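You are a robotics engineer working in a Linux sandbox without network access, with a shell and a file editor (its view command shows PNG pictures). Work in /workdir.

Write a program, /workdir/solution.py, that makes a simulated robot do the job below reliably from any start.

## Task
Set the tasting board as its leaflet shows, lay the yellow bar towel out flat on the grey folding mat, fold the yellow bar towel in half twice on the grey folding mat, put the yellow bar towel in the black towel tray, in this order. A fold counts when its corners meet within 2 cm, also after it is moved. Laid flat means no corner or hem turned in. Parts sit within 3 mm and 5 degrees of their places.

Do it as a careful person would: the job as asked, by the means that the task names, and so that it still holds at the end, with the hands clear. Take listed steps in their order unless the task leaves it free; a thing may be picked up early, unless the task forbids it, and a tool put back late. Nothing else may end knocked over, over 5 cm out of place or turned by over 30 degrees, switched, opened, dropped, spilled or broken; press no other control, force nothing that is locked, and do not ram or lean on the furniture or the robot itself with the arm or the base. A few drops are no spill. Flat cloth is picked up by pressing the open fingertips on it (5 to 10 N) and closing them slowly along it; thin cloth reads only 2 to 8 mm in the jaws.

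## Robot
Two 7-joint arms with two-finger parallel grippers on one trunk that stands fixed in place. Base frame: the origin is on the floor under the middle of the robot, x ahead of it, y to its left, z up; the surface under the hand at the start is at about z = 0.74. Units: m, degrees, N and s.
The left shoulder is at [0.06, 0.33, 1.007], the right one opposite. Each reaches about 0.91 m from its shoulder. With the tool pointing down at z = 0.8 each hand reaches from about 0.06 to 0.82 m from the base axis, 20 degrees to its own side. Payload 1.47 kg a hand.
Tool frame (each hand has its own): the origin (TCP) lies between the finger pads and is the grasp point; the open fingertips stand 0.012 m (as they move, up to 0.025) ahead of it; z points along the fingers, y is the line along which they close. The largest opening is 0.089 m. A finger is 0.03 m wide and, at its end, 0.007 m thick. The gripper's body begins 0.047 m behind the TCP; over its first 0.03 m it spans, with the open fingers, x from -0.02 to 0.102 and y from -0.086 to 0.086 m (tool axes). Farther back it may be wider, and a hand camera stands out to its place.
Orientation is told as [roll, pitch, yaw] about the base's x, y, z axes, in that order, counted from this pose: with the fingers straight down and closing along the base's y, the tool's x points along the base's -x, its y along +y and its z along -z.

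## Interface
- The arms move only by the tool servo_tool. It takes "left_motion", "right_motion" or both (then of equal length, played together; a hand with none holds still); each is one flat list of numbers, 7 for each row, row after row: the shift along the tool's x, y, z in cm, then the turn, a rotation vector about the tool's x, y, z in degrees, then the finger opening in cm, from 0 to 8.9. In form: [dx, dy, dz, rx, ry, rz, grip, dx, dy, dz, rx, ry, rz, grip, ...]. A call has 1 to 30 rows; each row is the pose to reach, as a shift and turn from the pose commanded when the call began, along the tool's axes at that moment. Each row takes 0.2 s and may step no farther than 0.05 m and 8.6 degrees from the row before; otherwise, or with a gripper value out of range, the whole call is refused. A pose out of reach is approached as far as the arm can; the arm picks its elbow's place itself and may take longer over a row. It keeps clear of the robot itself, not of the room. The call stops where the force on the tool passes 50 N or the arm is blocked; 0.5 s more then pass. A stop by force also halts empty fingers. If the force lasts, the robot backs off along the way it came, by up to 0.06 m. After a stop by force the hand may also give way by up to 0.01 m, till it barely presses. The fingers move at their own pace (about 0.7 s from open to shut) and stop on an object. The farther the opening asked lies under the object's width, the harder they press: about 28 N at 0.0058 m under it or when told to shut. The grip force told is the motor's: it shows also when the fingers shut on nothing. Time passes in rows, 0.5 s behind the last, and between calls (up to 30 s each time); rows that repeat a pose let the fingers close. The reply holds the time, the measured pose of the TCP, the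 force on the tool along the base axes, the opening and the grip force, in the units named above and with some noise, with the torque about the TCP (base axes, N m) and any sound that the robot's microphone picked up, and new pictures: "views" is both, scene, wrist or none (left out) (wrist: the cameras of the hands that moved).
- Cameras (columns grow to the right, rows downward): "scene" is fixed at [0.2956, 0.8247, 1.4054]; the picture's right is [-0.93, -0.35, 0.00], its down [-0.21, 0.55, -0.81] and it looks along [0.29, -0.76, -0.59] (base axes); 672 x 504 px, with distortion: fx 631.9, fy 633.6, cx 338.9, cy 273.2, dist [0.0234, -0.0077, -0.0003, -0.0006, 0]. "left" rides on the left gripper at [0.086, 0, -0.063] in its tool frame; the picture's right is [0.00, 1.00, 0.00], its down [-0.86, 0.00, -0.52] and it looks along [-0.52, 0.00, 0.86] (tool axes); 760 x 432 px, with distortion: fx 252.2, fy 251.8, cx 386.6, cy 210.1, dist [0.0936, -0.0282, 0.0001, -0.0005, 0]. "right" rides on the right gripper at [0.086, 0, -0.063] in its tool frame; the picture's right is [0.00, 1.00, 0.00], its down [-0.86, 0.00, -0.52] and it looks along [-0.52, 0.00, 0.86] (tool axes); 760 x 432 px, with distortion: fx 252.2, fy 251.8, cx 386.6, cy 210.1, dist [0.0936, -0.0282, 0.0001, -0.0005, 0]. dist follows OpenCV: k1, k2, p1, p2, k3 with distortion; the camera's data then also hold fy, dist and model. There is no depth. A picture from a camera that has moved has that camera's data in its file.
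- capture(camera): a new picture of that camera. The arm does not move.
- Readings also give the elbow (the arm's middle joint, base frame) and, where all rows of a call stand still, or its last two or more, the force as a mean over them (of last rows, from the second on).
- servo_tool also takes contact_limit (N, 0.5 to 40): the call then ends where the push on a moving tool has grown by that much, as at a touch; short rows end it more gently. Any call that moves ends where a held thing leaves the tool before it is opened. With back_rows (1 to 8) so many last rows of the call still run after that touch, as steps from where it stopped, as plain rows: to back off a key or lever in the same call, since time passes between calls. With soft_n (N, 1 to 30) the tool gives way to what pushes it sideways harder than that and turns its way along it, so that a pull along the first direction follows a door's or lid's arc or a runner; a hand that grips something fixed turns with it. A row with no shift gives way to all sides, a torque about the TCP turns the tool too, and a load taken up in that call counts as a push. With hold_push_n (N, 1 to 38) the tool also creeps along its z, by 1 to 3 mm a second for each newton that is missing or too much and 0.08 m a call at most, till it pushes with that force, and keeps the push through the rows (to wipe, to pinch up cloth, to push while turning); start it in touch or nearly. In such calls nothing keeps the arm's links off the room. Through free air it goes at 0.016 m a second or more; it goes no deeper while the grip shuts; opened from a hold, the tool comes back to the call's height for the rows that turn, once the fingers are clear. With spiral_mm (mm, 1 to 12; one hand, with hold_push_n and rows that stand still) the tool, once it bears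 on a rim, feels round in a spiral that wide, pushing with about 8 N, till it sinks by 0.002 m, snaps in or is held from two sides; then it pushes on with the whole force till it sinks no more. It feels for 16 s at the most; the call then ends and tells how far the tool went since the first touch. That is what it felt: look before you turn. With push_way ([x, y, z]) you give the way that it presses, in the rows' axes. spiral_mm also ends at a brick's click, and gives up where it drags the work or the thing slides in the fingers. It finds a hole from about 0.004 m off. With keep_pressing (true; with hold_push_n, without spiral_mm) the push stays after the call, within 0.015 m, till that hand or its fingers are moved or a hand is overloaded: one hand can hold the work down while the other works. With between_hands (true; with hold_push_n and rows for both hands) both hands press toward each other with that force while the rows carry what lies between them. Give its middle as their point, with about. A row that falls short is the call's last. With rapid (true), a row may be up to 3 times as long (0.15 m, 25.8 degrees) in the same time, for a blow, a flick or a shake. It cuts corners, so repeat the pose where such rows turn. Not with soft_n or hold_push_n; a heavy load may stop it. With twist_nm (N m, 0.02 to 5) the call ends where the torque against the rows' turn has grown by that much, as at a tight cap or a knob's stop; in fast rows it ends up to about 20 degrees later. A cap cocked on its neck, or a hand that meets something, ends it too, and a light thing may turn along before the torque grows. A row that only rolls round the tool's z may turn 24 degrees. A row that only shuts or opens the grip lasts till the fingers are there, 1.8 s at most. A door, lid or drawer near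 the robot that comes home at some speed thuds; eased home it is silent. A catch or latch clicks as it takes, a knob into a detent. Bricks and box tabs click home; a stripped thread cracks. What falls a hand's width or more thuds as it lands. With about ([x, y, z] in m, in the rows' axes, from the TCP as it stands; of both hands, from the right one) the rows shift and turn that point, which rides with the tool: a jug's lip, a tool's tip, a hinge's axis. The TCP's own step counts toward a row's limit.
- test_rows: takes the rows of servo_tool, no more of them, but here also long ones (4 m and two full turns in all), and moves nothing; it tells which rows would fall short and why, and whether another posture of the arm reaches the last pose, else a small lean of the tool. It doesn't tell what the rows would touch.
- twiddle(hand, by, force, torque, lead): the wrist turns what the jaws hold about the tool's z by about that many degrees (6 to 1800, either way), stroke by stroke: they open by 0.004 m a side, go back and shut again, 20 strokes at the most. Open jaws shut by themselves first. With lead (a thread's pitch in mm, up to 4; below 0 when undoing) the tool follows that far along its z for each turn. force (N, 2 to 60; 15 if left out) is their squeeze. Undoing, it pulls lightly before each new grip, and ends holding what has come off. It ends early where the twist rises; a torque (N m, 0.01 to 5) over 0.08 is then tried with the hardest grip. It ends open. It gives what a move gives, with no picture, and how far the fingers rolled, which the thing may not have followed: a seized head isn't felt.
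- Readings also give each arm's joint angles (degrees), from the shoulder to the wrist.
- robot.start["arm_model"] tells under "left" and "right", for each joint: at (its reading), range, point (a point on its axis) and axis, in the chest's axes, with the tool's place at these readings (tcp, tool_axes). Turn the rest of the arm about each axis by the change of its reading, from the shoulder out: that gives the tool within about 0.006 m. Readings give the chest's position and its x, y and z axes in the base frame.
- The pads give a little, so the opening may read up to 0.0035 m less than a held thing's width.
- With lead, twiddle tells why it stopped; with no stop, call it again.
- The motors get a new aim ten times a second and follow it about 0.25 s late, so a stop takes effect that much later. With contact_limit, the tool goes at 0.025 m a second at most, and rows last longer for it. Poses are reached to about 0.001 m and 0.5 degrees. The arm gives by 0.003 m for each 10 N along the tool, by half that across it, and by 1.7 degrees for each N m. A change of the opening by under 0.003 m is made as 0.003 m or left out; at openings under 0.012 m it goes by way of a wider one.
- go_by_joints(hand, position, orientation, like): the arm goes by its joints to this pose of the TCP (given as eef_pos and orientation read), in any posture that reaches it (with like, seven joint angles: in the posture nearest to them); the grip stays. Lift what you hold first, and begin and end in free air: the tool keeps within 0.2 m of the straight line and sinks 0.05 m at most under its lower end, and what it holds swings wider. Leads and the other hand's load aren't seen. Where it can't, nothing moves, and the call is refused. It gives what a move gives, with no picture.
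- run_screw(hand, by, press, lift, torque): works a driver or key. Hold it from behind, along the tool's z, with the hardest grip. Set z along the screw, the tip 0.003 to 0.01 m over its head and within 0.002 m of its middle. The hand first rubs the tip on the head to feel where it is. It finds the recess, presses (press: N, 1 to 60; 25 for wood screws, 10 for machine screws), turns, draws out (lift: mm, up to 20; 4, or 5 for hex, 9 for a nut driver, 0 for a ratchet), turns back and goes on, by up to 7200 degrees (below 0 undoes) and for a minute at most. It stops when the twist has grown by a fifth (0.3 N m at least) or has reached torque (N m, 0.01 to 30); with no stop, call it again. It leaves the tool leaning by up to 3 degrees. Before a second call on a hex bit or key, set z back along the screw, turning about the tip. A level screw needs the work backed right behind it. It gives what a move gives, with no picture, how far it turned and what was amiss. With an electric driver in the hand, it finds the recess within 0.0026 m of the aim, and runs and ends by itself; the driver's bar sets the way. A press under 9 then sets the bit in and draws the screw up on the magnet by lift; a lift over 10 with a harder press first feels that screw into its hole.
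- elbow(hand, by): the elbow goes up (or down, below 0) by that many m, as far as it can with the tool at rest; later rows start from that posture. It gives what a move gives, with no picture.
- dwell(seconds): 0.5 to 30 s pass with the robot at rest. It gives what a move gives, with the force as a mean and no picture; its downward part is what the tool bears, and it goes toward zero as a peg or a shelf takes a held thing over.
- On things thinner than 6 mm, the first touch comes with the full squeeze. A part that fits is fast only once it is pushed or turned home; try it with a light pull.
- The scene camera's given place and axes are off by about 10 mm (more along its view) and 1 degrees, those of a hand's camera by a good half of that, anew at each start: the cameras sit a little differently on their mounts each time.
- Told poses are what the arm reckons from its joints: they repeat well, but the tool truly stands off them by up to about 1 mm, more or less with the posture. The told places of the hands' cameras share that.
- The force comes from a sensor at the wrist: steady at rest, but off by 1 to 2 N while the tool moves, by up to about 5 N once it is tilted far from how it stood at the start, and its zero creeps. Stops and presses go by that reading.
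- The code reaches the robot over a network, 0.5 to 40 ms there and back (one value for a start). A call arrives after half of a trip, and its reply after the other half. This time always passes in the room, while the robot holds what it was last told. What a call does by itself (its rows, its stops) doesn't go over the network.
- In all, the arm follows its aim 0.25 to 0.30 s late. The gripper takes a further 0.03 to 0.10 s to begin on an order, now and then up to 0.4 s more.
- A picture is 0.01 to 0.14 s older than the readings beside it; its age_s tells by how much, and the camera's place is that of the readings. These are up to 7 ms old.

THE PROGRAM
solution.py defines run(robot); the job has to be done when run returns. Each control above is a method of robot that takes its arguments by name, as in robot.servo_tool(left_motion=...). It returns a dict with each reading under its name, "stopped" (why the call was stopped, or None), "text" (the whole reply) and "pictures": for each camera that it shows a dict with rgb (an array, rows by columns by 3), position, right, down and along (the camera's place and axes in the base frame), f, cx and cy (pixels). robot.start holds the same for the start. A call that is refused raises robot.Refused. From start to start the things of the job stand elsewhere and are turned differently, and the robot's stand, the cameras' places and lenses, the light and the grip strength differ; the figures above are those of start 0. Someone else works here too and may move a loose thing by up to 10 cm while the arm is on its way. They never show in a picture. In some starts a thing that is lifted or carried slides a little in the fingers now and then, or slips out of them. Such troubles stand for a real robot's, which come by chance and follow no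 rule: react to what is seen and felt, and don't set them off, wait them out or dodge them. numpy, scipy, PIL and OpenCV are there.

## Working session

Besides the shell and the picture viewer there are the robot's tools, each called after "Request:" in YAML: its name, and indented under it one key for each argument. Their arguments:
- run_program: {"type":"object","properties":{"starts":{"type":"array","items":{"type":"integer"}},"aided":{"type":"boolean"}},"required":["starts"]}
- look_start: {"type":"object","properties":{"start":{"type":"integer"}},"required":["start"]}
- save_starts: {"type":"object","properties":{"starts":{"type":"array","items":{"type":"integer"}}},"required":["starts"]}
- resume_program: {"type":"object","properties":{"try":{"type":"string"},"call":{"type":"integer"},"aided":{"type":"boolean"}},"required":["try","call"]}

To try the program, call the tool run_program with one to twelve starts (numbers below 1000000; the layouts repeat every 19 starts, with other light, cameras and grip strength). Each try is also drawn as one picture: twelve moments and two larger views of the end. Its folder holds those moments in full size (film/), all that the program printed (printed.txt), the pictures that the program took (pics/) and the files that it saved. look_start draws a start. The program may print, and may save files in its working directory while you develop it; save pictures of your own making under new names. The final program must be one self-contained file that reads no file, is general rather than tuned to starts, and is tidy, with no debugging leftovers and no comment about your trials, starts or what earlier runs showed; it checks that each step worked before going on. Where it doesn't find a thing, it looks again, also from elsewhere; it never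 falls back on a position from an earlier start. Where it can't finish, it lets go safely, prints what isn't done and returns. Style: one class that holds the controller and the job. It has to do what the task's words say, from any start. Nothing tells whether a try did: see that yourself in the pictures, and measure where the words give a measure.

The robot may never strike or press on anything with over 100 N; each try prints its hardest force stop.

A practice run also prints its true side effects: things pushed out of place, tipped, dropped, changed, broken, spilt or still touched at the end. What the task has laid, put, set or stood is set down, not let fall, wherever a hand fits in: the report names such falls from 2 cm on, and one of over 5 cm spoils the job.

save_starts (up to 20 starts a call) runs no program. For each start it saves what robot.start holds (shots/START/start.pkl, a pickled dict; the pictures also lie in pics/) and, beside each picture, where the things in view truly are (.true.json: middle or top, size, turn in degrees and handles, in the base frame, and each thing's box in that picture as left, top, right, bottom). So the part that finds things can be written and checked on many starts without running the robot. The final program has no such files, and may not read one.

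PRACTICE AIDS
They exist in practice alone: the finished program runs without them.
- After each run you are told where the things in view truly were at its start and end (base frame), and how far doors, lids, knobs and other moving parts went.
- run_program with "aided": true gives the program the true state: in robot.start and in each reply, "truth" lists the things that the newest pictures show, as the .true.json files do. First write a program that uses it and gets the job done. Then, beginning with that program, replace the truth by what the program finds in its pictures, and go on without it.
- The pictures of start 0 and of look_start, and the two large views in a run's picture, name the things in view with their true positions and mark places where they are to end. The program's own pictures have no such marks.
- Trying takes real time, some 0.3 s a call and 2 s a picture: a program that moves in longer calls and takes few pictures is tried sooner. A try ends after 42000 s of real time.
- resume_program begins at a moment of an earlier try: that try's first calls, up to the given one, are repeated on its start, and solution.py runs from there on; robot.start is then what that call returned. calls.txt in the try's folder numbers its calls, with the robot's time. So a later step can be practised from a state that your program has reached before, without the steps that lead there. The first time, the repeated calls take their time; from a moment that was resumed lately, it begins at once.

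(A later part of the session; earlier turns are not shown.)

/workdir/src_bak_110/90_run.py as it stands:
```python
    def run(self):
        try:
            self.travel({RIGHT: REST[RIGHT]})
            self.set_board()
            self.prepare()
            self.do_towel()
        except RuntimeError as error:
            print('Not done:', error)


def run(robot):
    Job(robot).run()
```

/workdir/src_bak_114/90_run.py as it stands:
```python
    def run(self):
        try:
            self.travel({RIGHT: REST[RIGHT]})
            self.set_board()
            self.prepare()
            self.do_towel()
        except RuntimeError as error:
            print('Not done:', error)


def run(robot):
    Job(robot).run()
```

```bash
cd /workdir && ls && wc -l src/*.py && cat src/00_head.py src/10_things.py src/20_arms.py
```

```text
dev
pics
runs
shots
solution.py
src
src_bak_078
src_bak_090
src_bak_109
src_bak_110
src_bak_114
start0
tmp
  153 src/00_head.py
  118 src/10_things.py
  138 src/20_arms.py
  256 src/30_see.py
  345 src/40_board.py
  176 src/50_cloth.py
  336 src/60_towel.py
  275 src/70_fold.py
    4 src/90_run.py
 1801 total
"""Set the tasting board, then lay out, fold and stow the bar towel."""
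import contextlib
import itertools

import cv2
import numpy as np
from numpy.linalg import norm
from scipy import ndimage
from scipy.spatial.transform import Rotation

LEFT, RIGHT = 'left', 'right'
HANDS = (LEFT, RIGHT)
SIDE = {LEFT: 1, RIGHT: -1}
SHOULDER = {hand: np.array([0.06, 0.33 * SIDE[hand]]) for hand in HANDS}
TABLE = 0.74
OPEN = 0.089
REACH = 0.705   # How far from its shoulder a hand works on the table.
PLAY = 0.017    # How much wider than a part the fingers open to pass it.


Mishap = RuntimeError


def vec(*values):
    return np.array(values, float)


def unit(heading):
    return vec(np.cos(np.radians(heading)), np.sin(np.radians(heading)))


def heading(v):
    return float(np.degrees(np.arctan2(v[1], v[0])))


def wrap(angle, period=360):
    return (angle + period / 2) % period - period / 2


def diagonal(corner):
    """The heading from a corner of the towel into the cloth."""
    return corner['long'] + wrap(corner['short'] - corner['long']) / 2


def ramp(x, zero, one):
    return np.clip((x - zero) / (one - zero), 0, 1)


def frame(xy, yaw=0.0, z=TABLE):
    """4 x 4 pose of an upright thing."""
    pose = np.eye(4)
    pose[:3, :3] = Rotation.from_euler('z', yaw, degrees=True).as_matrix()
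    pose[:3, 3] = xy[0], xy[1], z
    return pose


def carry(pose, points):
    return np.asarray(points) @ pose[:3, :3].T + pose[:3, 3]


def circle(radius, z, x=0.0, y=0.0):
    turn = np.linspace(0, 2 * np.pi, 33)
    return np.stack([x + radius * np.cos(turn), y + radius * np.sin(turn), np.full(33, z)], 1)


def rectangle(half_x, half_y, z, x=0.0, y=0.0):
    return np.array([(x + i * half_x, y + j * half_y, z)
                     for i, j in ((1, 1), (-1, 1), (-1, -1), (1, -1), (1, 1))])


def block(half_x, half_y, foot, top, x=0.0, y=0.0):
    return np.vstack([rectangle(half_x, half_y, z, x, y)[:4] for z in (foot, top)])


def lathe(*profile, every=1):
    return np.vstack([circle(radius, z)[:-1:every] for radius, z in profile])


def aim(xy, z, yaw, lean=(0, 0)):
    """A hand's pose: place, turn about the vertical, and the way (degrees) that the fingers lean."""
    return vec(xy[0], xy[1], z, yaw, *lean)


def matrix(pose):
    turn = Rotation.from_rotvec([pose[5], -pose[4], 0], degrees=True) * Rotation.from_euler('z', pose[3], degrees=True)
    tool = np.eye(4)
    tool[:3, :3], tool[:3, 3] = turn.as_matrix() * (-1, 1, -1), pose[:3]
    return tool


def unmatrix(tool, near):
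    """The hand's pose for a 4 x 4 tool pose, with the yaw nearest to the given one."""
    lean = unit(heading(tool[:2, 2])) * np.degrees(np.arccos(np.clip(-tool[2, 2], -1, 1)))
    upright = Rotation.from_rotvec([-lean[1], lean[0], 0], degrees=True).apply(-tool[:3, 0])
    return aim(tool[:2, 3], tool[2, 3], near + wrap(heading(upright) - near), lean)


REST = {hand: aim((0.3, 0.45 * SIDE[hand]), 1.05, 200 * SIDE[hand]) for hand in HANDS}


def easy_yaw(hand, xy):
    """The middle of the wrist's range over this place; it turns 170 degrees to either side."""
    return heading(vec(*xy[:2]) - SHOULDER[hand]) + 180 * SIDE[hand]


def tip_length(width):
    return float(np.interp(width, *FINGERTIP))


def beside(corner, along, across, up):
    """A point by its distances from a corner of the towel: along the long edge, across, and over the table."""
    return vec(*corner['tip'] + along * unit(corner['long']) + across * unit(corner['short']), TABLE + up)


def tipped(point, yaw, lean, width=0):
    """The hand's pose that has the middle between its fingertips at a point."""
    return aim(point, point[2], yaw, lean) - (*matrix(aim((0, 0), 0, yaw, lean))[:3, 2] * tip_length(width), 0, 0, 0)


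def clasping(hand, point, inward, fold):
    """The hand's pose that holds cloth by its faces, given the ways from the hem inward and to the folded edge.

    The fingers come in aslant from the side of the fold.
    """
    cos, sin = unit(35)
    x, z = -cos * fold - sin * inward, cos * inward - sin * fold
    tool = np.eye(4)
    tool[:3] = np.c_[x, np.cross(z, x), z, point - z * tip_length(0)]
    return unmatrix(tool, easy_yaw(hand, point))


def hanging(corner, along, up, swing):
    """The right hand's pose that holds the hems over the place of an open corner, swung by some degrees toward the cloth.

    As long as the cloth hangs, its middle is under the fingers.
    """
    cos, sin = unit(swing)
    across = np.interp(up, (0.04, 0.12), (CLASP[1], BREADTH / 4))
    return clasping(RIGHT, beside(corner, along, across, up), vec(*sin * unit(corner['long']), -cos),
                    vec(*unit(corner['short']), 0))


def stretching(hand, xy):
    """The lean that lets a hand reach a place on the table."""
    out = vec(*xy[:2]) - SHOULDER[hand]
    return unit(heading(out)) * np.interp(norm(out), (0.68, REACH, 0.785, 0.83, 0.865), (0, 3, 20, 32, 44))


def opposite(corner):
    """The other corner at the same end of the folded towel."""
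    return {'tip': beside(corner, 0, BREADTH / 2, 0)[:2], 'long': corner['long'], 'short': corner['short'] + 180}


def spots(colour, weight, points):
    """A clue to a thing: this colour is seen at these points of it (or not, with a weight below 0)."""
    return colour, weight, np.array(list(points), float)


def grid(xs, ys, *zs):
    return itertools.product(xs, ys, zs)


def border(half_x, half_y, z):
    """Points along the sides of a rectangle."""
    shares = np.linspace(-0.9, 0.9, 15)
    return [*grid((-half_x, half_x), shares * half_y, z), *grid(shares * half_x, (-half_y, half_y), z)]


# How far the fingertips stand ahead of the tool's origin, by opening.
FINGERTIP = (0, 0.02, 0.03, 0.04, 0.05, 0.07, OPEN), (0.0245, 0.0255, 0.0254, 0.0246, 0.0233, 0.019, 0.0125)
# Hue, its spread, and the least saturation.
HUES = {'orange': (14, 8, 0.38), 'green': (133, 33, 0.2), 'purple': (277, 24, 0.25), 'wood': (38, 16, 0.2)}
PARTS_AREA = (0.12, 0.84), (-0.30, 0.64)

MAT = {
    'solids': [], 'lines': [rectangle(0.17, 0.245, 0)], 'step': 0.01, 'turns': range(-45, 46, 3),
    'area': ((0.1, 0.8), (-0.65, 0.35)), 'cell': 0.005,
    'clues': [spots('blue', -1, border(0.162, 0.237, 0)), spots('blue', 1, border(0.178, 0.253, 0))]}
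TRAY = {
    'solids': [], 'lines': [rectangle(0.1, 0.135, 0.025)], 'step': 0.01, 'turns': range(-90, 90, 4),
    'area': ((0.3, 1.0), (-0.1, 0.7)), 'cell': 0.005,
    'clues': [spots('dark', 0.5, border(0.088, 0.123, 0.012)), spots('blue', -1, border(0.092, 0.127, 0.02)),
              spots('blue', 0.7, border(0.112, 0.147, 0.012))]}

# The board's x runs toward the shaker's end and its y toward the signs' slots.
COLUMNS = {'orange': -0.0885, 'green': -0.0225, 'purple': 0.0435}
CUP_ROW, SIGN_ROW, SHAKER_SEAT = -0.0188, 0.0362, (0.1055, 0.0273)
BOARD = {
    'solids': [], 'step': 0.005, 'turns': range(0, 180, 5), 'area': PARTS_AREA, 'cell': 0.0025,
    'lines': [line for x in COLUMNS.values() for line in (
        circle(0.022, 0.019, x, CUP_ROW), circle(0.0256, 0.019, x, CUP_ROW),
        rectangle(0.0187, 0.0089, 0.019, x, SIGN_ROW))]
    + [circle(0.0143, 0.024, *SHAKER_SEAT), circle(0.0183, 0.024, *SHAKER_SEAT),
       rectangle(0.105, 0.016, 0.019, -0.0225, 0.0365),
       np.c_[[-0.1275, -0.1275, 0.1275, 0.1275], [0.02, -0.0525, -0.0525, 0.0525], [0.011] * 4]],
    'clues': [spots('wood', 1, grid(np.arange(-0.12, 0.121, 0.01), np.arange(-0.045, 0.046, 0.01), 0.015)),
              spots('wood', -0.7, grid(np.arange(-0.12, 0.121, 0.01), (-0.065, 0.065), 0.015)),
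              spots('wood', -0.3, grid((-0.14, 0.14), np.arange(-0.045, 0.046, 0.01), 0.015))]}
# A part's origin is the middle of its foot. hold: how high on it the fingertips come.
# floor: the height of its seat over the table; rim: the seat's depth.
# clues find it standing, body in any pose. waists: heights at which it is taken
# when it lies, with its width there; depth: how far the fingertips then pass its axis.
SIGN = {
    'solids': [block(0.0178, 0.0079, 0, 0.016), block(0.0118, 0.0038, 0.016, 0.054),
               block(0.0248, 0.0039, 0.054, 0.08)],
    'lines': [rectangle(0.0248, 0.0039, 0.08), rectangle(0.0178, 0.0079, 0.016)],
    'step': 0.0025, 'turns': range(0, 180, 10), 'area': PARTS_AREA, 'cell': 0.0025,
    'height': 0.08, 'width': 0.008, 'hold': 0.057, 'floor': 0.009, 'rim': 0.01,
    'waists': [(0.067, 0.0496), (0.035, 0.0236), (0.008, 0.0356)], 'depth': 0.007,
    'clues': [spots('own', 0.35, grid(np.arange(-0.02, 0.021, 0.005), [0], 0.076)),
              spots('own', 0.35, grid(np.arange(-0.02, 0.021, 0.005), [0], 0.058)),
              spots('own', 0.3, grid((-0.008, 0, 0.008), [0], 0.034)),
              spots('own', -0.3, grid((-0.023, 0.023), [0], 0.034)),
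              spots('own', -0.3, grid((-0.01, 0, 0.01), (-0.014, 0.014), 0.058))],
    'body': [spots('own', 0.4, grid((-0.021, -0.007, 0.007, 0.021), [0], 0.058, 0.076)),
             spots('own', 0.25, grid((-0.008, 0.008), [0], 0.022, 0.034, 0.046)),
             spots('own', 0.35, block(0.014, 0.004, 0.004, 0.012)),
             spots('own', -0.3, grid((-0.02, 0.02), [0], 0.025, 0.035, 0.045)),
             spots('own', -0.15, grid((-0.012, 0.012), [0], -0.007, 0.086)),
             spots('own', -0.15, grid((-0.03, 0.03), [0], 0.008, 0.067)),
             spots('own', -0.2, grid((-0.008, 0.008), (-0.014, 0.014), 0.03, 0.07))]}
CUP = {
    'solids': [lathe((0.0197, 0), (0.0197, 0.009)), lathe((0.0197, 0.009), (0.0252, 0.02), (0.026, 0.052))],
    'lines': [circle(0.0231, 0.052)], 'step': 0.003, 'turns': [0], 'area': PARTS_AREA, 'cell': 0.0025,
    'height': 0.052, 'width': 0.052, 'hold': 0.037, 'floor': 0.012, 'rim': 0.007,
    'waists': [(0.032, 0.05), (0.015, 0.047)], 'depth': 0.016,
    'clues': [spots('own', 0.7, circle(0.0245, 0.052)), spots('own', 0.3, circle(0.021, 0.025)),
              spots('white', 0.3, circle(0.016, 0.052)), spots('own', -0.6, circle(0.012, 0.052))],
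    'body': [spots('own', 0.9, lathe((0.017, 0.003), (0.021, 0.018), (0.022, 0.034), (0.0245, 0.049), every=4)),
             spots('own', -0.6, lathe((0.012, -0.006), (0.026, 0), (0.03, 0.025), (0.031, 0.054), every=4)),
             spots('white', 0.15, lathe((0.013, 0.05), every=4)), spots('own', -0.15, lathe((0.013, 0.056), every=4))]}
SHAKER = {
    'solids': [lathe((0.0127, 0), (0.0132, 0.054), (0.0102, 0.058))],
    'lines': [circle(0.0102, 0.058)], 'step': 0.003, 'turns': [0], 'area': PARTS_AREA, 'cell': 0.0025,
    'height': 0.058, 'width': 0.026, 'hold': 0.034, 'floor': 0.012, 'rim': 0.012,
    'waists': [(0.034, 0.026), (0.015, 0.026)], 'depth': 0.012,
    'clues': [spots('white', 0.3, circle(0.005, 0.058)), spots('white', 0.3, circle(0.005, 0.02)),
              spots('edge', 0.6, circle(0.0105, 0.058)), spots('edge', -0.4, circle(0.003, 0.058)),
              spots('white', -0.2, circle(0.022, 0.058))],
    'body': [spots('pale', 1, lathe((0.009, 0.004), (0.009, 0.022), (0.009, 0.04), every=4)),
             spots('pale', -0.8, lathe((0.009, -0.006), (0.02, 0.004), (0.02, 0.022), (0.02, 0.04), every=4)),
             spots('pale', -0.2, lathe((0.011, 0.051), every=4)),
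             spots('edge', 0.3, lathe((0.011, 0.051), (0.009, 0.058), every=4))]}
# The leaflet's order of work: name -> shape, colour and place on the board.
PARTS = {**{f'{colour} sign': (SIGN, colour, (x, SIGN_ROW)) for colour, x in COLUMNS.items()},
         **{f'{colour} cup': (CUP, colour, (x, CUP_ROW)) for colour, x in COLUMNS.items()},
         'shaker': (SHAKER, 'white', SHAKER_SEAT)}



# The towel's stripes run along its long side.
LENGTH, BREADTH, PITCH = 0.41, 0.27, 0.0394
FOLD_X = 0.36           # How far ahead the first fold comes to lie, so that both hands can work at its ends.
TRAIL = 0.107           # The folded towel follows the hand like a trailer of this length.
NIP = 0.026             # How far inside its hems the folded towel is pinned.
CLASP = 0.034, 0.055    # Where the folded towel is held by its faces: how far from the hems and from the fold.
TOWEL_AREA, CELL = ((0.1, 1.0), (-0.7, 0.6)), 0.002
# What lies around a corner of the towel: a map, its mean that counts as wrong and as right, and the lines
# whose greatest mean counts: from, to, and how far across the stripes, all from the end of the outermost stripe.
CORNER = [('stripe', 0.4, 0.9, 0.004, 0.03, [0]),
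          ('stripe', 0.2, 0.7, 0.03, 0.06, [-0.003, 0.003]),
          ('stripe', 0.3, 0.8, 0.007, 0.045, [PITCH - 0.002, PITCH + 0.002]),
          ('stripe', -0.8, 0.6, 0.01, 0.03, 2 * PITCH + vec(-0.005, 0, 0.005)),
          ('stripe', 0.5, 0.1, 0, 0.05, PITCH / 2 + vec(-0.004, 0.004)),
          ('stripe', 0.6, 0.15, 0.002, 0.04, [-0.011]),
          ('stripe', 0.6, 0.1, -0.009, -0.003, [0]),
          ('stripe', 0.6, 0.2, -0.02, -0.008, [PITCH]),
          ('stripe', 0.8, 0.45, 0.005, 0.05, np.arange(-0.052, -0.025, 0.004)),
          ('cloth', 0.4, 0.8, 0.004, 0.05, [-0.009]),
          ('cloth', -0.5, 0.8, 0.055, 0.085, [0]),
          ('cloth', 0.6, 0.9, 0.01, 0.07, [0.06])]
class Job:
    """The arms' controller, the eyes and the steps of the job. A step that fails raises RuntimeError."""

    def __init__(self, robot):
        self.robot = robot
        self.reading = robot.start
        self.grip = {hand: self.width(hand) for hand in HANDS}
        self.told = {hand: unmatrix(self.tool(hand), self.wrist_yaw(hand)) for hand in HANDS}
        self.mount = {hand: np.zeros(6) for hand in HANDS}
        self.dice = np.random.default_rng(0)
        self.board = self.mat = self.tray = None
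        self.parts = {}
        self.held = None
        self.laid_corners = []

    # ------------------------------------------------------------------ arms

    def tool(self, hand):
        tool = np.eye(4)
        turn = Rotation.from_euler('xyz', self.reading[hand + '_orientation'], degrees=True)
        tool[:3, :3], tool[:3, 3] = turn.as_matrix() * (-1, 1, -1), self.reading[hand + '_eef_pos']
        return tool

    def wrist_yaw(self, hand):
        """Roughly the hand's yaw, counted through whole turns as the last joint stands."""
        return easy_yaw(hand, self.reading[hand + '_eef_pos']) + SIDE[hand] * self.reading[hand + '_joint angles'][6]

    def pose(self, hand):
        return unmatrix(self.tool(hand), self.told[hand][3])

    def shifted(self, hand, xy=(0, 0), up=0.0):
        return self.told[hand] + (*xy, up, 0, 0, 0)

    def width(self, hand):
        return self.reading[hand + '_width']

    @staticmethod
    def rows(origin, steps):
        """The controller's rows for (pose, opening) steps."""
        rows = []
        for pose, width in steps:
            step = np.linalg.inv(matrix(origin)) @ matrix(pose)
            turn = Rotation.from_matrix(step[:3, :3]).as_rotvec(degrees=True)
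            rows += [*step[:3, 3] * 100, *turn, np.clip(width * 100, 0, 8.9)]
        return [float(number) for number in rows]

    def play(self, steps, **options):
        """Run each hand's steps, all hands together. Returns whether they ran to their end."""
        for first in range(0, min(map(len, steps.values())), 30):
            batch = {hand: steps[hand][first:first + 30] for hand in steps}
            motions = {hand + '_motion': self.rows(self.told[hand], batch[hand]) for hand in steps}
            self.reading = self.robot.servo_tool(**motions, **options)
            ended = self.reading['stopped'] or 'out of reach' in self.reading['text']
            for hand in steps:
                goal, self.grip[hand] = batch[hand][-1]
                self.told[hand][3] = min((pose for pose, _ in batch[hand][::-1]),
                                         key=lambda pose: norm(matrix(pose) - self.tool(hand)))[3]
                error = self.pose(hand) - goal
                self.told[hand] = goal + error * (1 if ended or options or norm(error[:3]) > 0.003 else 0.3)
            if ended:
                return False
        return True

    def steps(self, ways, pace=0.04, rest=0, ease=True):
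        """Even steps from where the hands are through their waypoints, which they pass together."""
        knots = {hand: np.array([self.told[hand], *way]) for hand, way in ways.items()}
        legs = np.diff(list(knots.values()), axis=1)
        cost = np.maximum(norm(legs[..., :3], axis=2) / pace, norm(legs[..., 3:], axis=2) / 7.5).max(0) + 1e-6
        marks = np.r_[0, np.cumsum(cost)]
        speed = np.ones(int(np.ceil(marks[-1])))
        if ease and len(speed) > 1:
            speed = np.r_[0.25, 0.6, speed[2:], 0.75, 0.45, 0.15]
        times = np.r_[np.cumsum(speed) / speed.sum(), np.ones(rest)] * marks[-1]
        return {hand: [(pose, self.grip[hand]) for pose in np.stack([np.interp(times, marks, k) for k in way.T], 1)]
                for hand, way in knots.items()}

    def move(self, ways, pace=0.04, rest=0, grip=None):
        if grip is not None:
            self.grip.update(dict.fromkeys(ways, grip))
        return self.play(self.steps(ways, pace, rest))

    def go(self, hand, *way, **options):
        return self.move({hand: way or [self.told[hand]]}, **options)

    def feel(self, hand, pose, force, pace=0.004):
        """Go toward a pose until something is touched. Returns whether it was."""
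        self.play(self.steps({hand: [pose]}, pace, ease=False), contact_limit=force)
        return bool(self.reading['stopped'])

    def reaches(self, hand, *way):
        """Whether the hand can follow this way from where it is."""
        steps = self.steps({hand: way}, ease=False)[hand]
        steps = steps[::-1][::len(steps) // 30 + 1][::-1]
        reply = self.robot.test_rows(**{hand + '_motion': self.rows(self.told[hand], steps)})
        return 'would fall short' not in reply['text']

    def travel(self, goals, clear=0.93, grip=None):
        """Rise to a height that is clear of everything, cross over, and come down on the goals.

        An arm that has become twisted is straightened if its hand ends empty and high over the table.
        """
        def high(hand, pose):
            far = norm(pose[:2] - SHOULDER[hand]) > 0.66
            return pose if pose[2] >= clear else aim(pose, clear, pose[3], pose[4:] * far)

        ways = {hand: [high(hand, self.told[hand]), high(hand, goal), goal] for hand, goal in goals.items()}
        through = self.move(ways, rest=1, grip=grip)
        if self.reading['stopped']:
            return False
        for hand, goal in goals.items():
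            if not through and (norm(self.pose(hand) - goal) > 8 or norm(self.pose(hand)[:3] - goal[:3]) > 0.02):
                self.untangle(hand, goal[3])
                self.go(hand, high(hand, goal), goal, rest=1)
            twisted = abs(self.reading[hand + '_joint angles'][2]) > 20
            if twisted and self.pose(hand)[2] > 1 and not (self.held or self.holds(hand)):
                self.unwind(hand, goal)
        return through or all(norm(self.pose(hand)[:3] - goal[:3]) < 0.005 for hand, goal in goals.items())

    def untangle(self, hand, yaw):
        """Draw a hand toward its shoulder, and give its arm an easy posture there."""
        xy = SHOULDER[hand] + 0.42 * unit(heading(self.told[hand][:2] - SHOULDER[hand]))
        near = 0.8 * self.told[hand][:2] + 0.2 * xy
        self.go(hand, aim(near, max(self.told[hand][2], 0.9), self.told[hand][3]), aim(xy, 1.02, self.told[hand][3]))
        if self.pose(hand)[2] > 0.95:
            self.unwind(hand, aim(xy, 1.02, easy_yaw(hand, xy) + np.clip(yaw - easy_yaw(hand, xy), -150, 150)))

    def unwind(self, hand, pose):
        """Go by the joints to a pose in free air, in the posture that has the elbow on top."""
        way = heading(pose[:2] - SHOULDER[hand])
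        like = vec(-way * SIDE[hand], -17, 0, 120, 0, 75, (pose[3] - easy_yaw(hand, pose)) * SIDE[hand])
        turn = Rotation.from_matrix(matrix(pose)[:3, :3] * (-1, 1, -1)).as_euler('xyz', degrees=True)
        try:
            self.reading = self.robot.go_by_joints(hand=hand, position=pose[:3].tolist(), orientation=turn.tolist(),
                                                   like=like.tolist())
        except self.robot.Refused:
            return
        self.told[hand] = unmatrix(self.tool(hand), self.wrist_yaw(hand))
```

```bash
cd /workdir && cat src/70_fold.py src/90_run.py
```

```text
    # ------------------------------------------------------------------ folding and stowing

    def fold_lengthwise(self, chart):
        """Lift the towel's long middle line at both ends, and draw the hanging halves down together."""
        def station(hand, back, up):
            return aim((FOLD_X + 0.01 + back, self.towel_place()[1] + SIDE[hand] * gap / 2), 0.766 + up, 90 * SIDE[hand])

        corners = self.quad(chart)
        ends = {LEFT: corners[:2], RIGHT: corners[2:]}
        middles = {hand: (one['tip'] + other['tip']) / 2 for hand, (one, other) in ends.items()}
        way = heading(middles[LEFT] - middles[RIGHT])

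        def spots():
            return {hand: (middles[hand] - 0.022 * SIDE[hand] * unit(way), way - 90 + 90 * SIDE[hand]) for hand in HANDS}

        self.hover(spots(), OPEN)
        for hand in HANDS:
            close = self.see_close(hand)
            middles[hand] = np.mean([self.end(close, corner, BREADTH / 2) for corner in ends[hand]], 0)
        self.note('middles', middles)
        if self.gather(spots(), 0.05, 6) < 0.0016:
            self.release(dict.fromkeys(HANDS))
            raise Mishap('the middle of the towel is missed')
        gap = norm(self.told[LEFT][:2] - self.told[RIGHT][:2])
        self.sweep({hand: [self.shifted(hand, up=0.12), station(hand, 0.22, 0.146)] for hand in HANDS}, pace=0.02, rest=3)
        slope = (0.21, 0.136), (0.11, 0.09), (0.025, 0.03), (0, 0.005)
        self.sweep({hand: [station(hand, *knot) for knot in slope] for hand in HANDS}, pace=0.02, rest=1)
        self.release(dict.fromkeys(HANDS), 0.03)

    def squared(self, chart, corner, reach=None):
        """A corner of the folded towel, made exact from its edges. With reach, so much of the fold gives its heading."""
        fold = self.edge(chart, beside(corner, 0.05, 0, 0)[:2], corner['short'])
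        turn = 0
        if reach:
            turn = wrap(heading(self.edge(chart, beside(corner, reach, 0, 0)[:2], corner['short']) - fold) - corner['long'])
        long, short = corner['long'] + turn, corner['long'] + turn + 90 * np.sign(wrap(corner['short'] - corner['long']))
        hem = self.edge(chart, beside(corner, 0, 0.06, 0)[:2], long)
        return {'tip': fold + (hem - fold) @ unit(long) * unit(long), 'long': long, 'short': short}

    def pinch_fold(self, corner):
        """Pinch the fold near a corner with the left hand. Returns the corner as it was found.

        One fingertip pins the cloth, and the other sweeps the fold up to it.
        """
        def fingers(width, up):
            return tipped(beside(corner, 0.017, 0.022 - width / 2, 0.0075 + up), yaw, -30 * unit(corner['long']), width)

        span = 0.034
        easy = easy_yaw(LEFT, corner['tip'])
        yaw = easy + wrap(corner['long'] + 180 - easy)
        for _ in range(3):
            if not self.travel({**REST, LEFT: fingers(span, 0.08)}, grip=span):
                raise Mishap('a hand does not reach the towel')
            corner = self.squared(self.see_close(LEFT, 0.004), corner)
            self.go(LEFT, fingers(span, 0.025))
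            self.feel(LEFT, fingers(span, -0.02), 2)
            up = self.told[LEFT][2] - fingers(span, 0)[2]
            widths = span, span, *np.linspace(span, 0.013, 5), 0, 0, 0
            self.play({LEFT: [(fingers(width, up), width) for width in widths]}, hold_push_n=6)
            self.go(LEFT, self.shifted(LEFT, up=0.008), rest=1)
            self.note('lifter', up * 1000, self.width(LEFT) * 1000)
            if self.width(LEFT) > 0.0013:
                return corner
            self.play({LEFT: [(fingers(width, up), width) for width in widths[:1:-1]]})
            self.go(LEFT, self.shifted(LEFT, up=0.06), pace=0.02)
        raise Mishap('the fold of the towel is missed')

    def clasp(self, corner):
        """Comb the hems that hang beside the left hand together, and take them with the right one, if it can."""
        def fingers(depth, up):
            return clasping(RIGHT, beside(corner, 0.025, 0.06, up) + depth * inward, inward, vec(0, 0, 1))

        inward = vec(*unit(corner['long'] + wrap(corner['short'] - corner['long']) / 3), 0)
        self.travel({RIGHT: fingers(-0.04, 0.165)}, grip=0.06)
        self.reading = self.robot.elbow(hand=RIGHT, by=0.3)
        for _ in range(2):
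            self.go(RIGHT, fingers(-0.04, 0.125), rest=2)
            self.go(RIGHT, fingers(0.018, 0.125), pace=0.012, rest=2)
            widths = 0.05, 0.04, 0.035, 0.03, 0.026, 0.023, 0.02, 0.02
            comb = np.linspace((0.018, 0.125), (0.015, 0.095), len(widths))
            self.play({RIGHT: [(fingers(*point), width) for point, width in zip(comb, widths)]})
            self.work_fingers({RIGHT: None}, (0.02, 0.013, 0, 0, 0))
            self.note('clasp', self.width(RIGHT) * 1000)
            if self.holds(RIGHT):
                return True
            self.go(RIGHT, grip=0.06, rest=3)
        self.travel({RIGHT: fingers(-0.06, 0.165)}, clear=0)
        return False

    def take_end(self, corner):
        """Raise an end of the halved towel by its fold, and pass it to the right hand. Returns its open corner."""
        corner = self.pinch_fold(corner)
        back, pinched = unit(corner['long']), self.shifted(LEFT)
        way = [tipped(beside(corner, *point), pinched[3], -lean * back)
               for *point, lean in ((0.04, 0.045, 0.06, 30), (0.055, 0.06, 0.155, 40))]
        if not self.sweep({LEFT: way}, pace=0.012, rest=2):
            raise Mishap('the towel has slipped out')
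        if not self.clasp(corner):
            self.go(LEFT, way[0], pinched, pace=0.012)
            self.release({LEFT: corner['short'] + 180}, 0.034)
            raise Mishap('the hems of the towel are missed')
        self.work_fingers({LEFT: None}, (0, 0.013, 0.025, 0.03))
        self.go(LEFT, self.shifted(LEFT, 0.02 * back, 0.025), self.shifted(LEFT, 0.09 * back, 0.1), pace=0.02)
        self.travel({LEFT: REST[LEFT]})
        return opposite(corner)

    def lay_end(self, corner):
        """Draw the hanging hems down till the folded corner lies at its place, and stroke them over flat."""
        slope = (0.176, 0.18, -15), (0.116, 0.13, -15), (0.066, 0.08, 7.5), (0.022, 0.04, 30)
        self.sweep({RIGHT: [hanging(corner, CLASP[0] + along, up, swing) for along, up, swing in slope]},
                   pace=0.015, rest=2)
        down = hanging(corner, CLASP[0] - 0.002, 0.02, 30)
        if not self.sweep({RIGHT: [down]}, pace=0.008, rest=2):
            raise Mishap('the towel has slipped out')
        out, way = vec(*-unit(corner['long']), 0), matrix(down)[:3, 1]
        way *= np.sign(way @ out)
        stroke = (0, 0), (0.013, 0.01), (0.02, 0.02), (0.02, 0.03), (0.02, 0.04), (0.02, 0.05)
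        self.play({RIGHT: [(down + (*out * shift - way * width / 2, 0, 0, 0), width) for width, shift in stroke]})
        self.go(RIGHT, self.shifted(RIGHT, 0.02 * out[:2], 0.08), pace=0.015)
        self.go(RIGHT, self.shifted(RIGHT, up=0.1))
        self.untangle(RIGHT, -180)

    def fold_across(self, chart):
        """Take the right end of the halved towel, draw the left one clear of the board, and lay them together."""
        _, goal, _, corner = self.quad(chart)
        corner = self.take_end(self.squared(chart, corner, 0.3))
        draw = max(goal['tip'][1] - min(self.board_end() - 0.14, self.mat[1, 3] + 0.08), 0.03)
        way = (0.05, 0.12, 30), (0.02, 0.16, 15), (0.155 - draw, 0.19, 15)
        if not self.sweep({RIGHT: [hanging(corner, *knot) for knot in way]}, pace=0.015, rest=2):
            raise Mishap('the towel has slipped out')
        near = goal['tip'] - draw * unit(corner['long'])
        self.travel({LEFT: aim(near + (-0.1, 0), 0.93, 180, (25, 0))}, grip=OPEN)
        close = self.see_close(LEFT, 0.008)
        goal = {**goal, 'tip': self.tip(close, near, diagonal(goal), 0.07)}
        hem = [self.edge(close, beside(goal, 0, across, 0)[:2], goal['long']) for across in (0.02, 0.11)]
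        short = heading(hem[1] - hem[0])
        self.note('goal', goal['tip'] * 1000, short)
        goal = {'tip': beside(goal, 0.002, 0.002, 0)[:2], 'long': short + 90, 'short': short}
        self.travel({LEFT: REST[LEFT]})
        self.lay_end(goal)

    def take_hems(self, hem, way, thick):
        """Pin the folded towel with one left fingertip, and sweep its four hems up to it with the other.

        The hand is rolled so that the sweeping fingertip is on the table when the other is that much over it.
        """
        def fingers(width, up):
            roll = np.degrees(np.arcsin(thick / (max(width, 0.013) + 0.007)))
            ahead, down = width / 2 * unit(roll)
            point = vec(*hem + (ahead - NIP) * unit(way), TABLE + thick + up - down)
            return tipped(point, way + 90, stretching(LEFT, hem) - roll * unit(way), width)

        span = NIP + 0.01
        if not self.travel({**REST, LEFT: fingers(span, 0.08)}, grip=span):
            raise Mishap('a hand does not reach the towel')
        hem = self.edge(self.see_close(LEFT, 0.008), hem, way + 180)
        self.go(LEFT, fingers(span, 0.025))
        self.feel(LEFT, fingers(span, -0.02), 2)
        up = self.told[LEFT][2] - fingers(span, 0)[2]
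        widths = span, span, *np.linspace(span, 0.013, 6), 0, 0, 0
        self.play({LEFT: [(fingers(width, up), width) for width in widths]}, hold_push_n=6)
        first = self.width(LEFT)
        self.go(LEFT, self.shifted(LEFT, 0.015 * unit(way), 0.004), pace=0.005, rest=1)
        self.note('hems', hem * 1000, way, thick * 1000, up * 1000, first * 1000, self.width(LEFT) * 1000)
        if not 0.003 < self.width(LEFT) < 0.009:
            self.release({LEFT: way}, span)
            raise Mishap('not all layers of the towel are caught')

    def tow(self, way, knots):
        """Draw the folded towel by its hems through (x, y, height) knots, and let go. Returns its heading then.

        It stays flat, since its halves would slide apart if they hung. The hand turns as the towel trails it.
        """
        tool, lean = matrix(self.told[LEFT]), self.told[LEFT][4:]
        knots = np.array([tool[:3, 3] + tool[:3, 2] * tip_length(0) - (0, 0, TABLE), *knots])
        marks = np.r_[0, np.cumsum(norm(np.diff(knots, axis=0), axis=1))]
        tail, poses = knots[0, :2] - TRAIL * unit(way), []
        for mark in np.linspace(0, marks[-1], int(marks[-1] / 0.005) + 2)[1:]:
            *xy, up = (np.interp(mark, marks, values) for values in knots.T)
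            way += wrap(heading(xy - tail) - way)
            tail = xy - TRAIL * unit(way)
            poses.append(tipped(vec(*xy, TABLE + up), way + 90, stretching(LEFT, xy) + lean * ramp(mark, 0.05, 0)))
        self.sweep({LEFT: poses}, pace=0.012, rest=2)
        self.note('towed', way, self.width(LEFT) * 1000)
        self.release({LEFT: way}, 0.032)
        return way

    def stow(self, chart):
        """Draw the folded towel round behind the board and over the rim into the tray."""
        way = 90
        for thick in (0.007, 0.006, 0.008, 0.007, 0.0055, None):
            self.find_tray()
            inside = carry(np.linalg.inv(self.tray), np.c_[chart['rim'], np.zeros(len(chart['rim']))])[:, :2]
            self.note('in tray', inside.min(0) * 1000, inside.max(0) * 1000)
            if (abs(inside) < (0.1, 0.135)).all():
                return
            if thick is None:
                raise RuntimeError('the towel is not in the tray')
            middle, size, turn = cv2.minAreaRect(chart['rim'].astype(np.float32))
            way += wrap(turn + 90 * (size[1] > size[0]) - way, 180)
            hem = middle + max(size) / 2 * unit(way)
            try:
                if self.tray[1, 3] - middle[1] < 0.04:
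                    self.slide(LEFT, vec(*middle), self.tray[:2, 3] - middle, 4)
                else:
                    self.take_hems(hem, way, self.THICK or thick)
                    way = self.tow(way, self.course(hem))
                    middle = self.told[LEFT][:2] - 0.08 * unit(way)
            except Mishap as error:
                self.note('mishap', error)
                self.let_go()
            chart = self.see_towel(vec(*middle), 0.012)

    THICK = 0

    def course(self, hem):
        """The (x, y, height) knots that lead the hems from their place round the board's end and along the tray."""
        along = unit(90 + wrap(heading(self.tray[:2, 1]) - 90, 180))
        lane = [(*self.tray[:2, 3] + (0.008, 0) + mark * along, up) for mark, up in (
            (-0.23, 0.03), (-0.17, 0.06), (-0.1, 0.06), (-0.02, 0.03), (0.07, 0.02), (0.083, 0.016))]
        bend = [(lane[0][0] - 0.07, min(hem[1] + 0.02, self.board_end() - 0.11), 0.02)] * int(hem[0] < lane[0][0] - 0.08)
        return bend + [knot for knot in lane[:-1] if knot[1] > hem[1] + 0.02] + lane[-1:]

    # ------------------------------------------------------------------ the job

    def fold(self, step, chart, before, after):
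        """Fold the towel from one size to another. Returns its chart then, or None if it has to be laid out anew.

        Halves that do not meet make the outline wider by half as much.
        """
        for _ in range(3):
            try:
                step(chart)
            except Mishap as error:
                self.note('mishap', error)
                self.let_go()
            chart = self.see_towel(vec(FOLD_X + 0.07, self.towel_place()[1]), 0.01 if after[1] < LENGTH else 0.006)
            misfit = self.misfit(chart, *after)
            self.note('FOLD', misfit * 1000)
            if abs(misfit).max() < 0.021 and misfit[:4][np.tile(np.less(after, before), 2)].max() < 0.012:
                return chart
            if abs(self.misfit(chart, *before)).max() > 0.03:
                break
        return None

    def fold_twice(self):
        """Lay the towel out and fold it, from the beginning again if a fold fails. Returns its chart."""
        sizes = (BREADTH, LENGTH), (BREADTH / 2, LENGTH), (BREADTH / 2, LENGTH / 2)
        for _ in range(3):
            chart = self.fold(self.fold_lengthwise, self.lay_out(), *sizes[:2])
            chart = chart and self.fold(self.fold_across, chart, *sizes[1:])
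            if chart:
                return chart
        raise RuntimeError('the corners of the towel do not meet')

    def run(self):
        undone = ['set the tasting board', 'lay out and fold the towel', 'put the towel in the tray']
        try:
            self.travel({RIGHT: REST[RIGHT]})
            self.set_board()
            self.make_room()
            del undone[0]
            self.find_tray()
            self.calibrate_right()
            chart = self.fold_twice()
            del undone[0]
            self.stow(chart)
            undone = ['keep the tasting board set']
            self.set_board()
            self.travel(REST)
        except (RuntimeError, self.robot.Refused) as error:
            print(f'Not done: {"; ".join(undone)} ({error}).')
            with contextlib.suppress(self.robot.Refused):
                self.let_go()


def run(robot):
    Job(robot).run()
```

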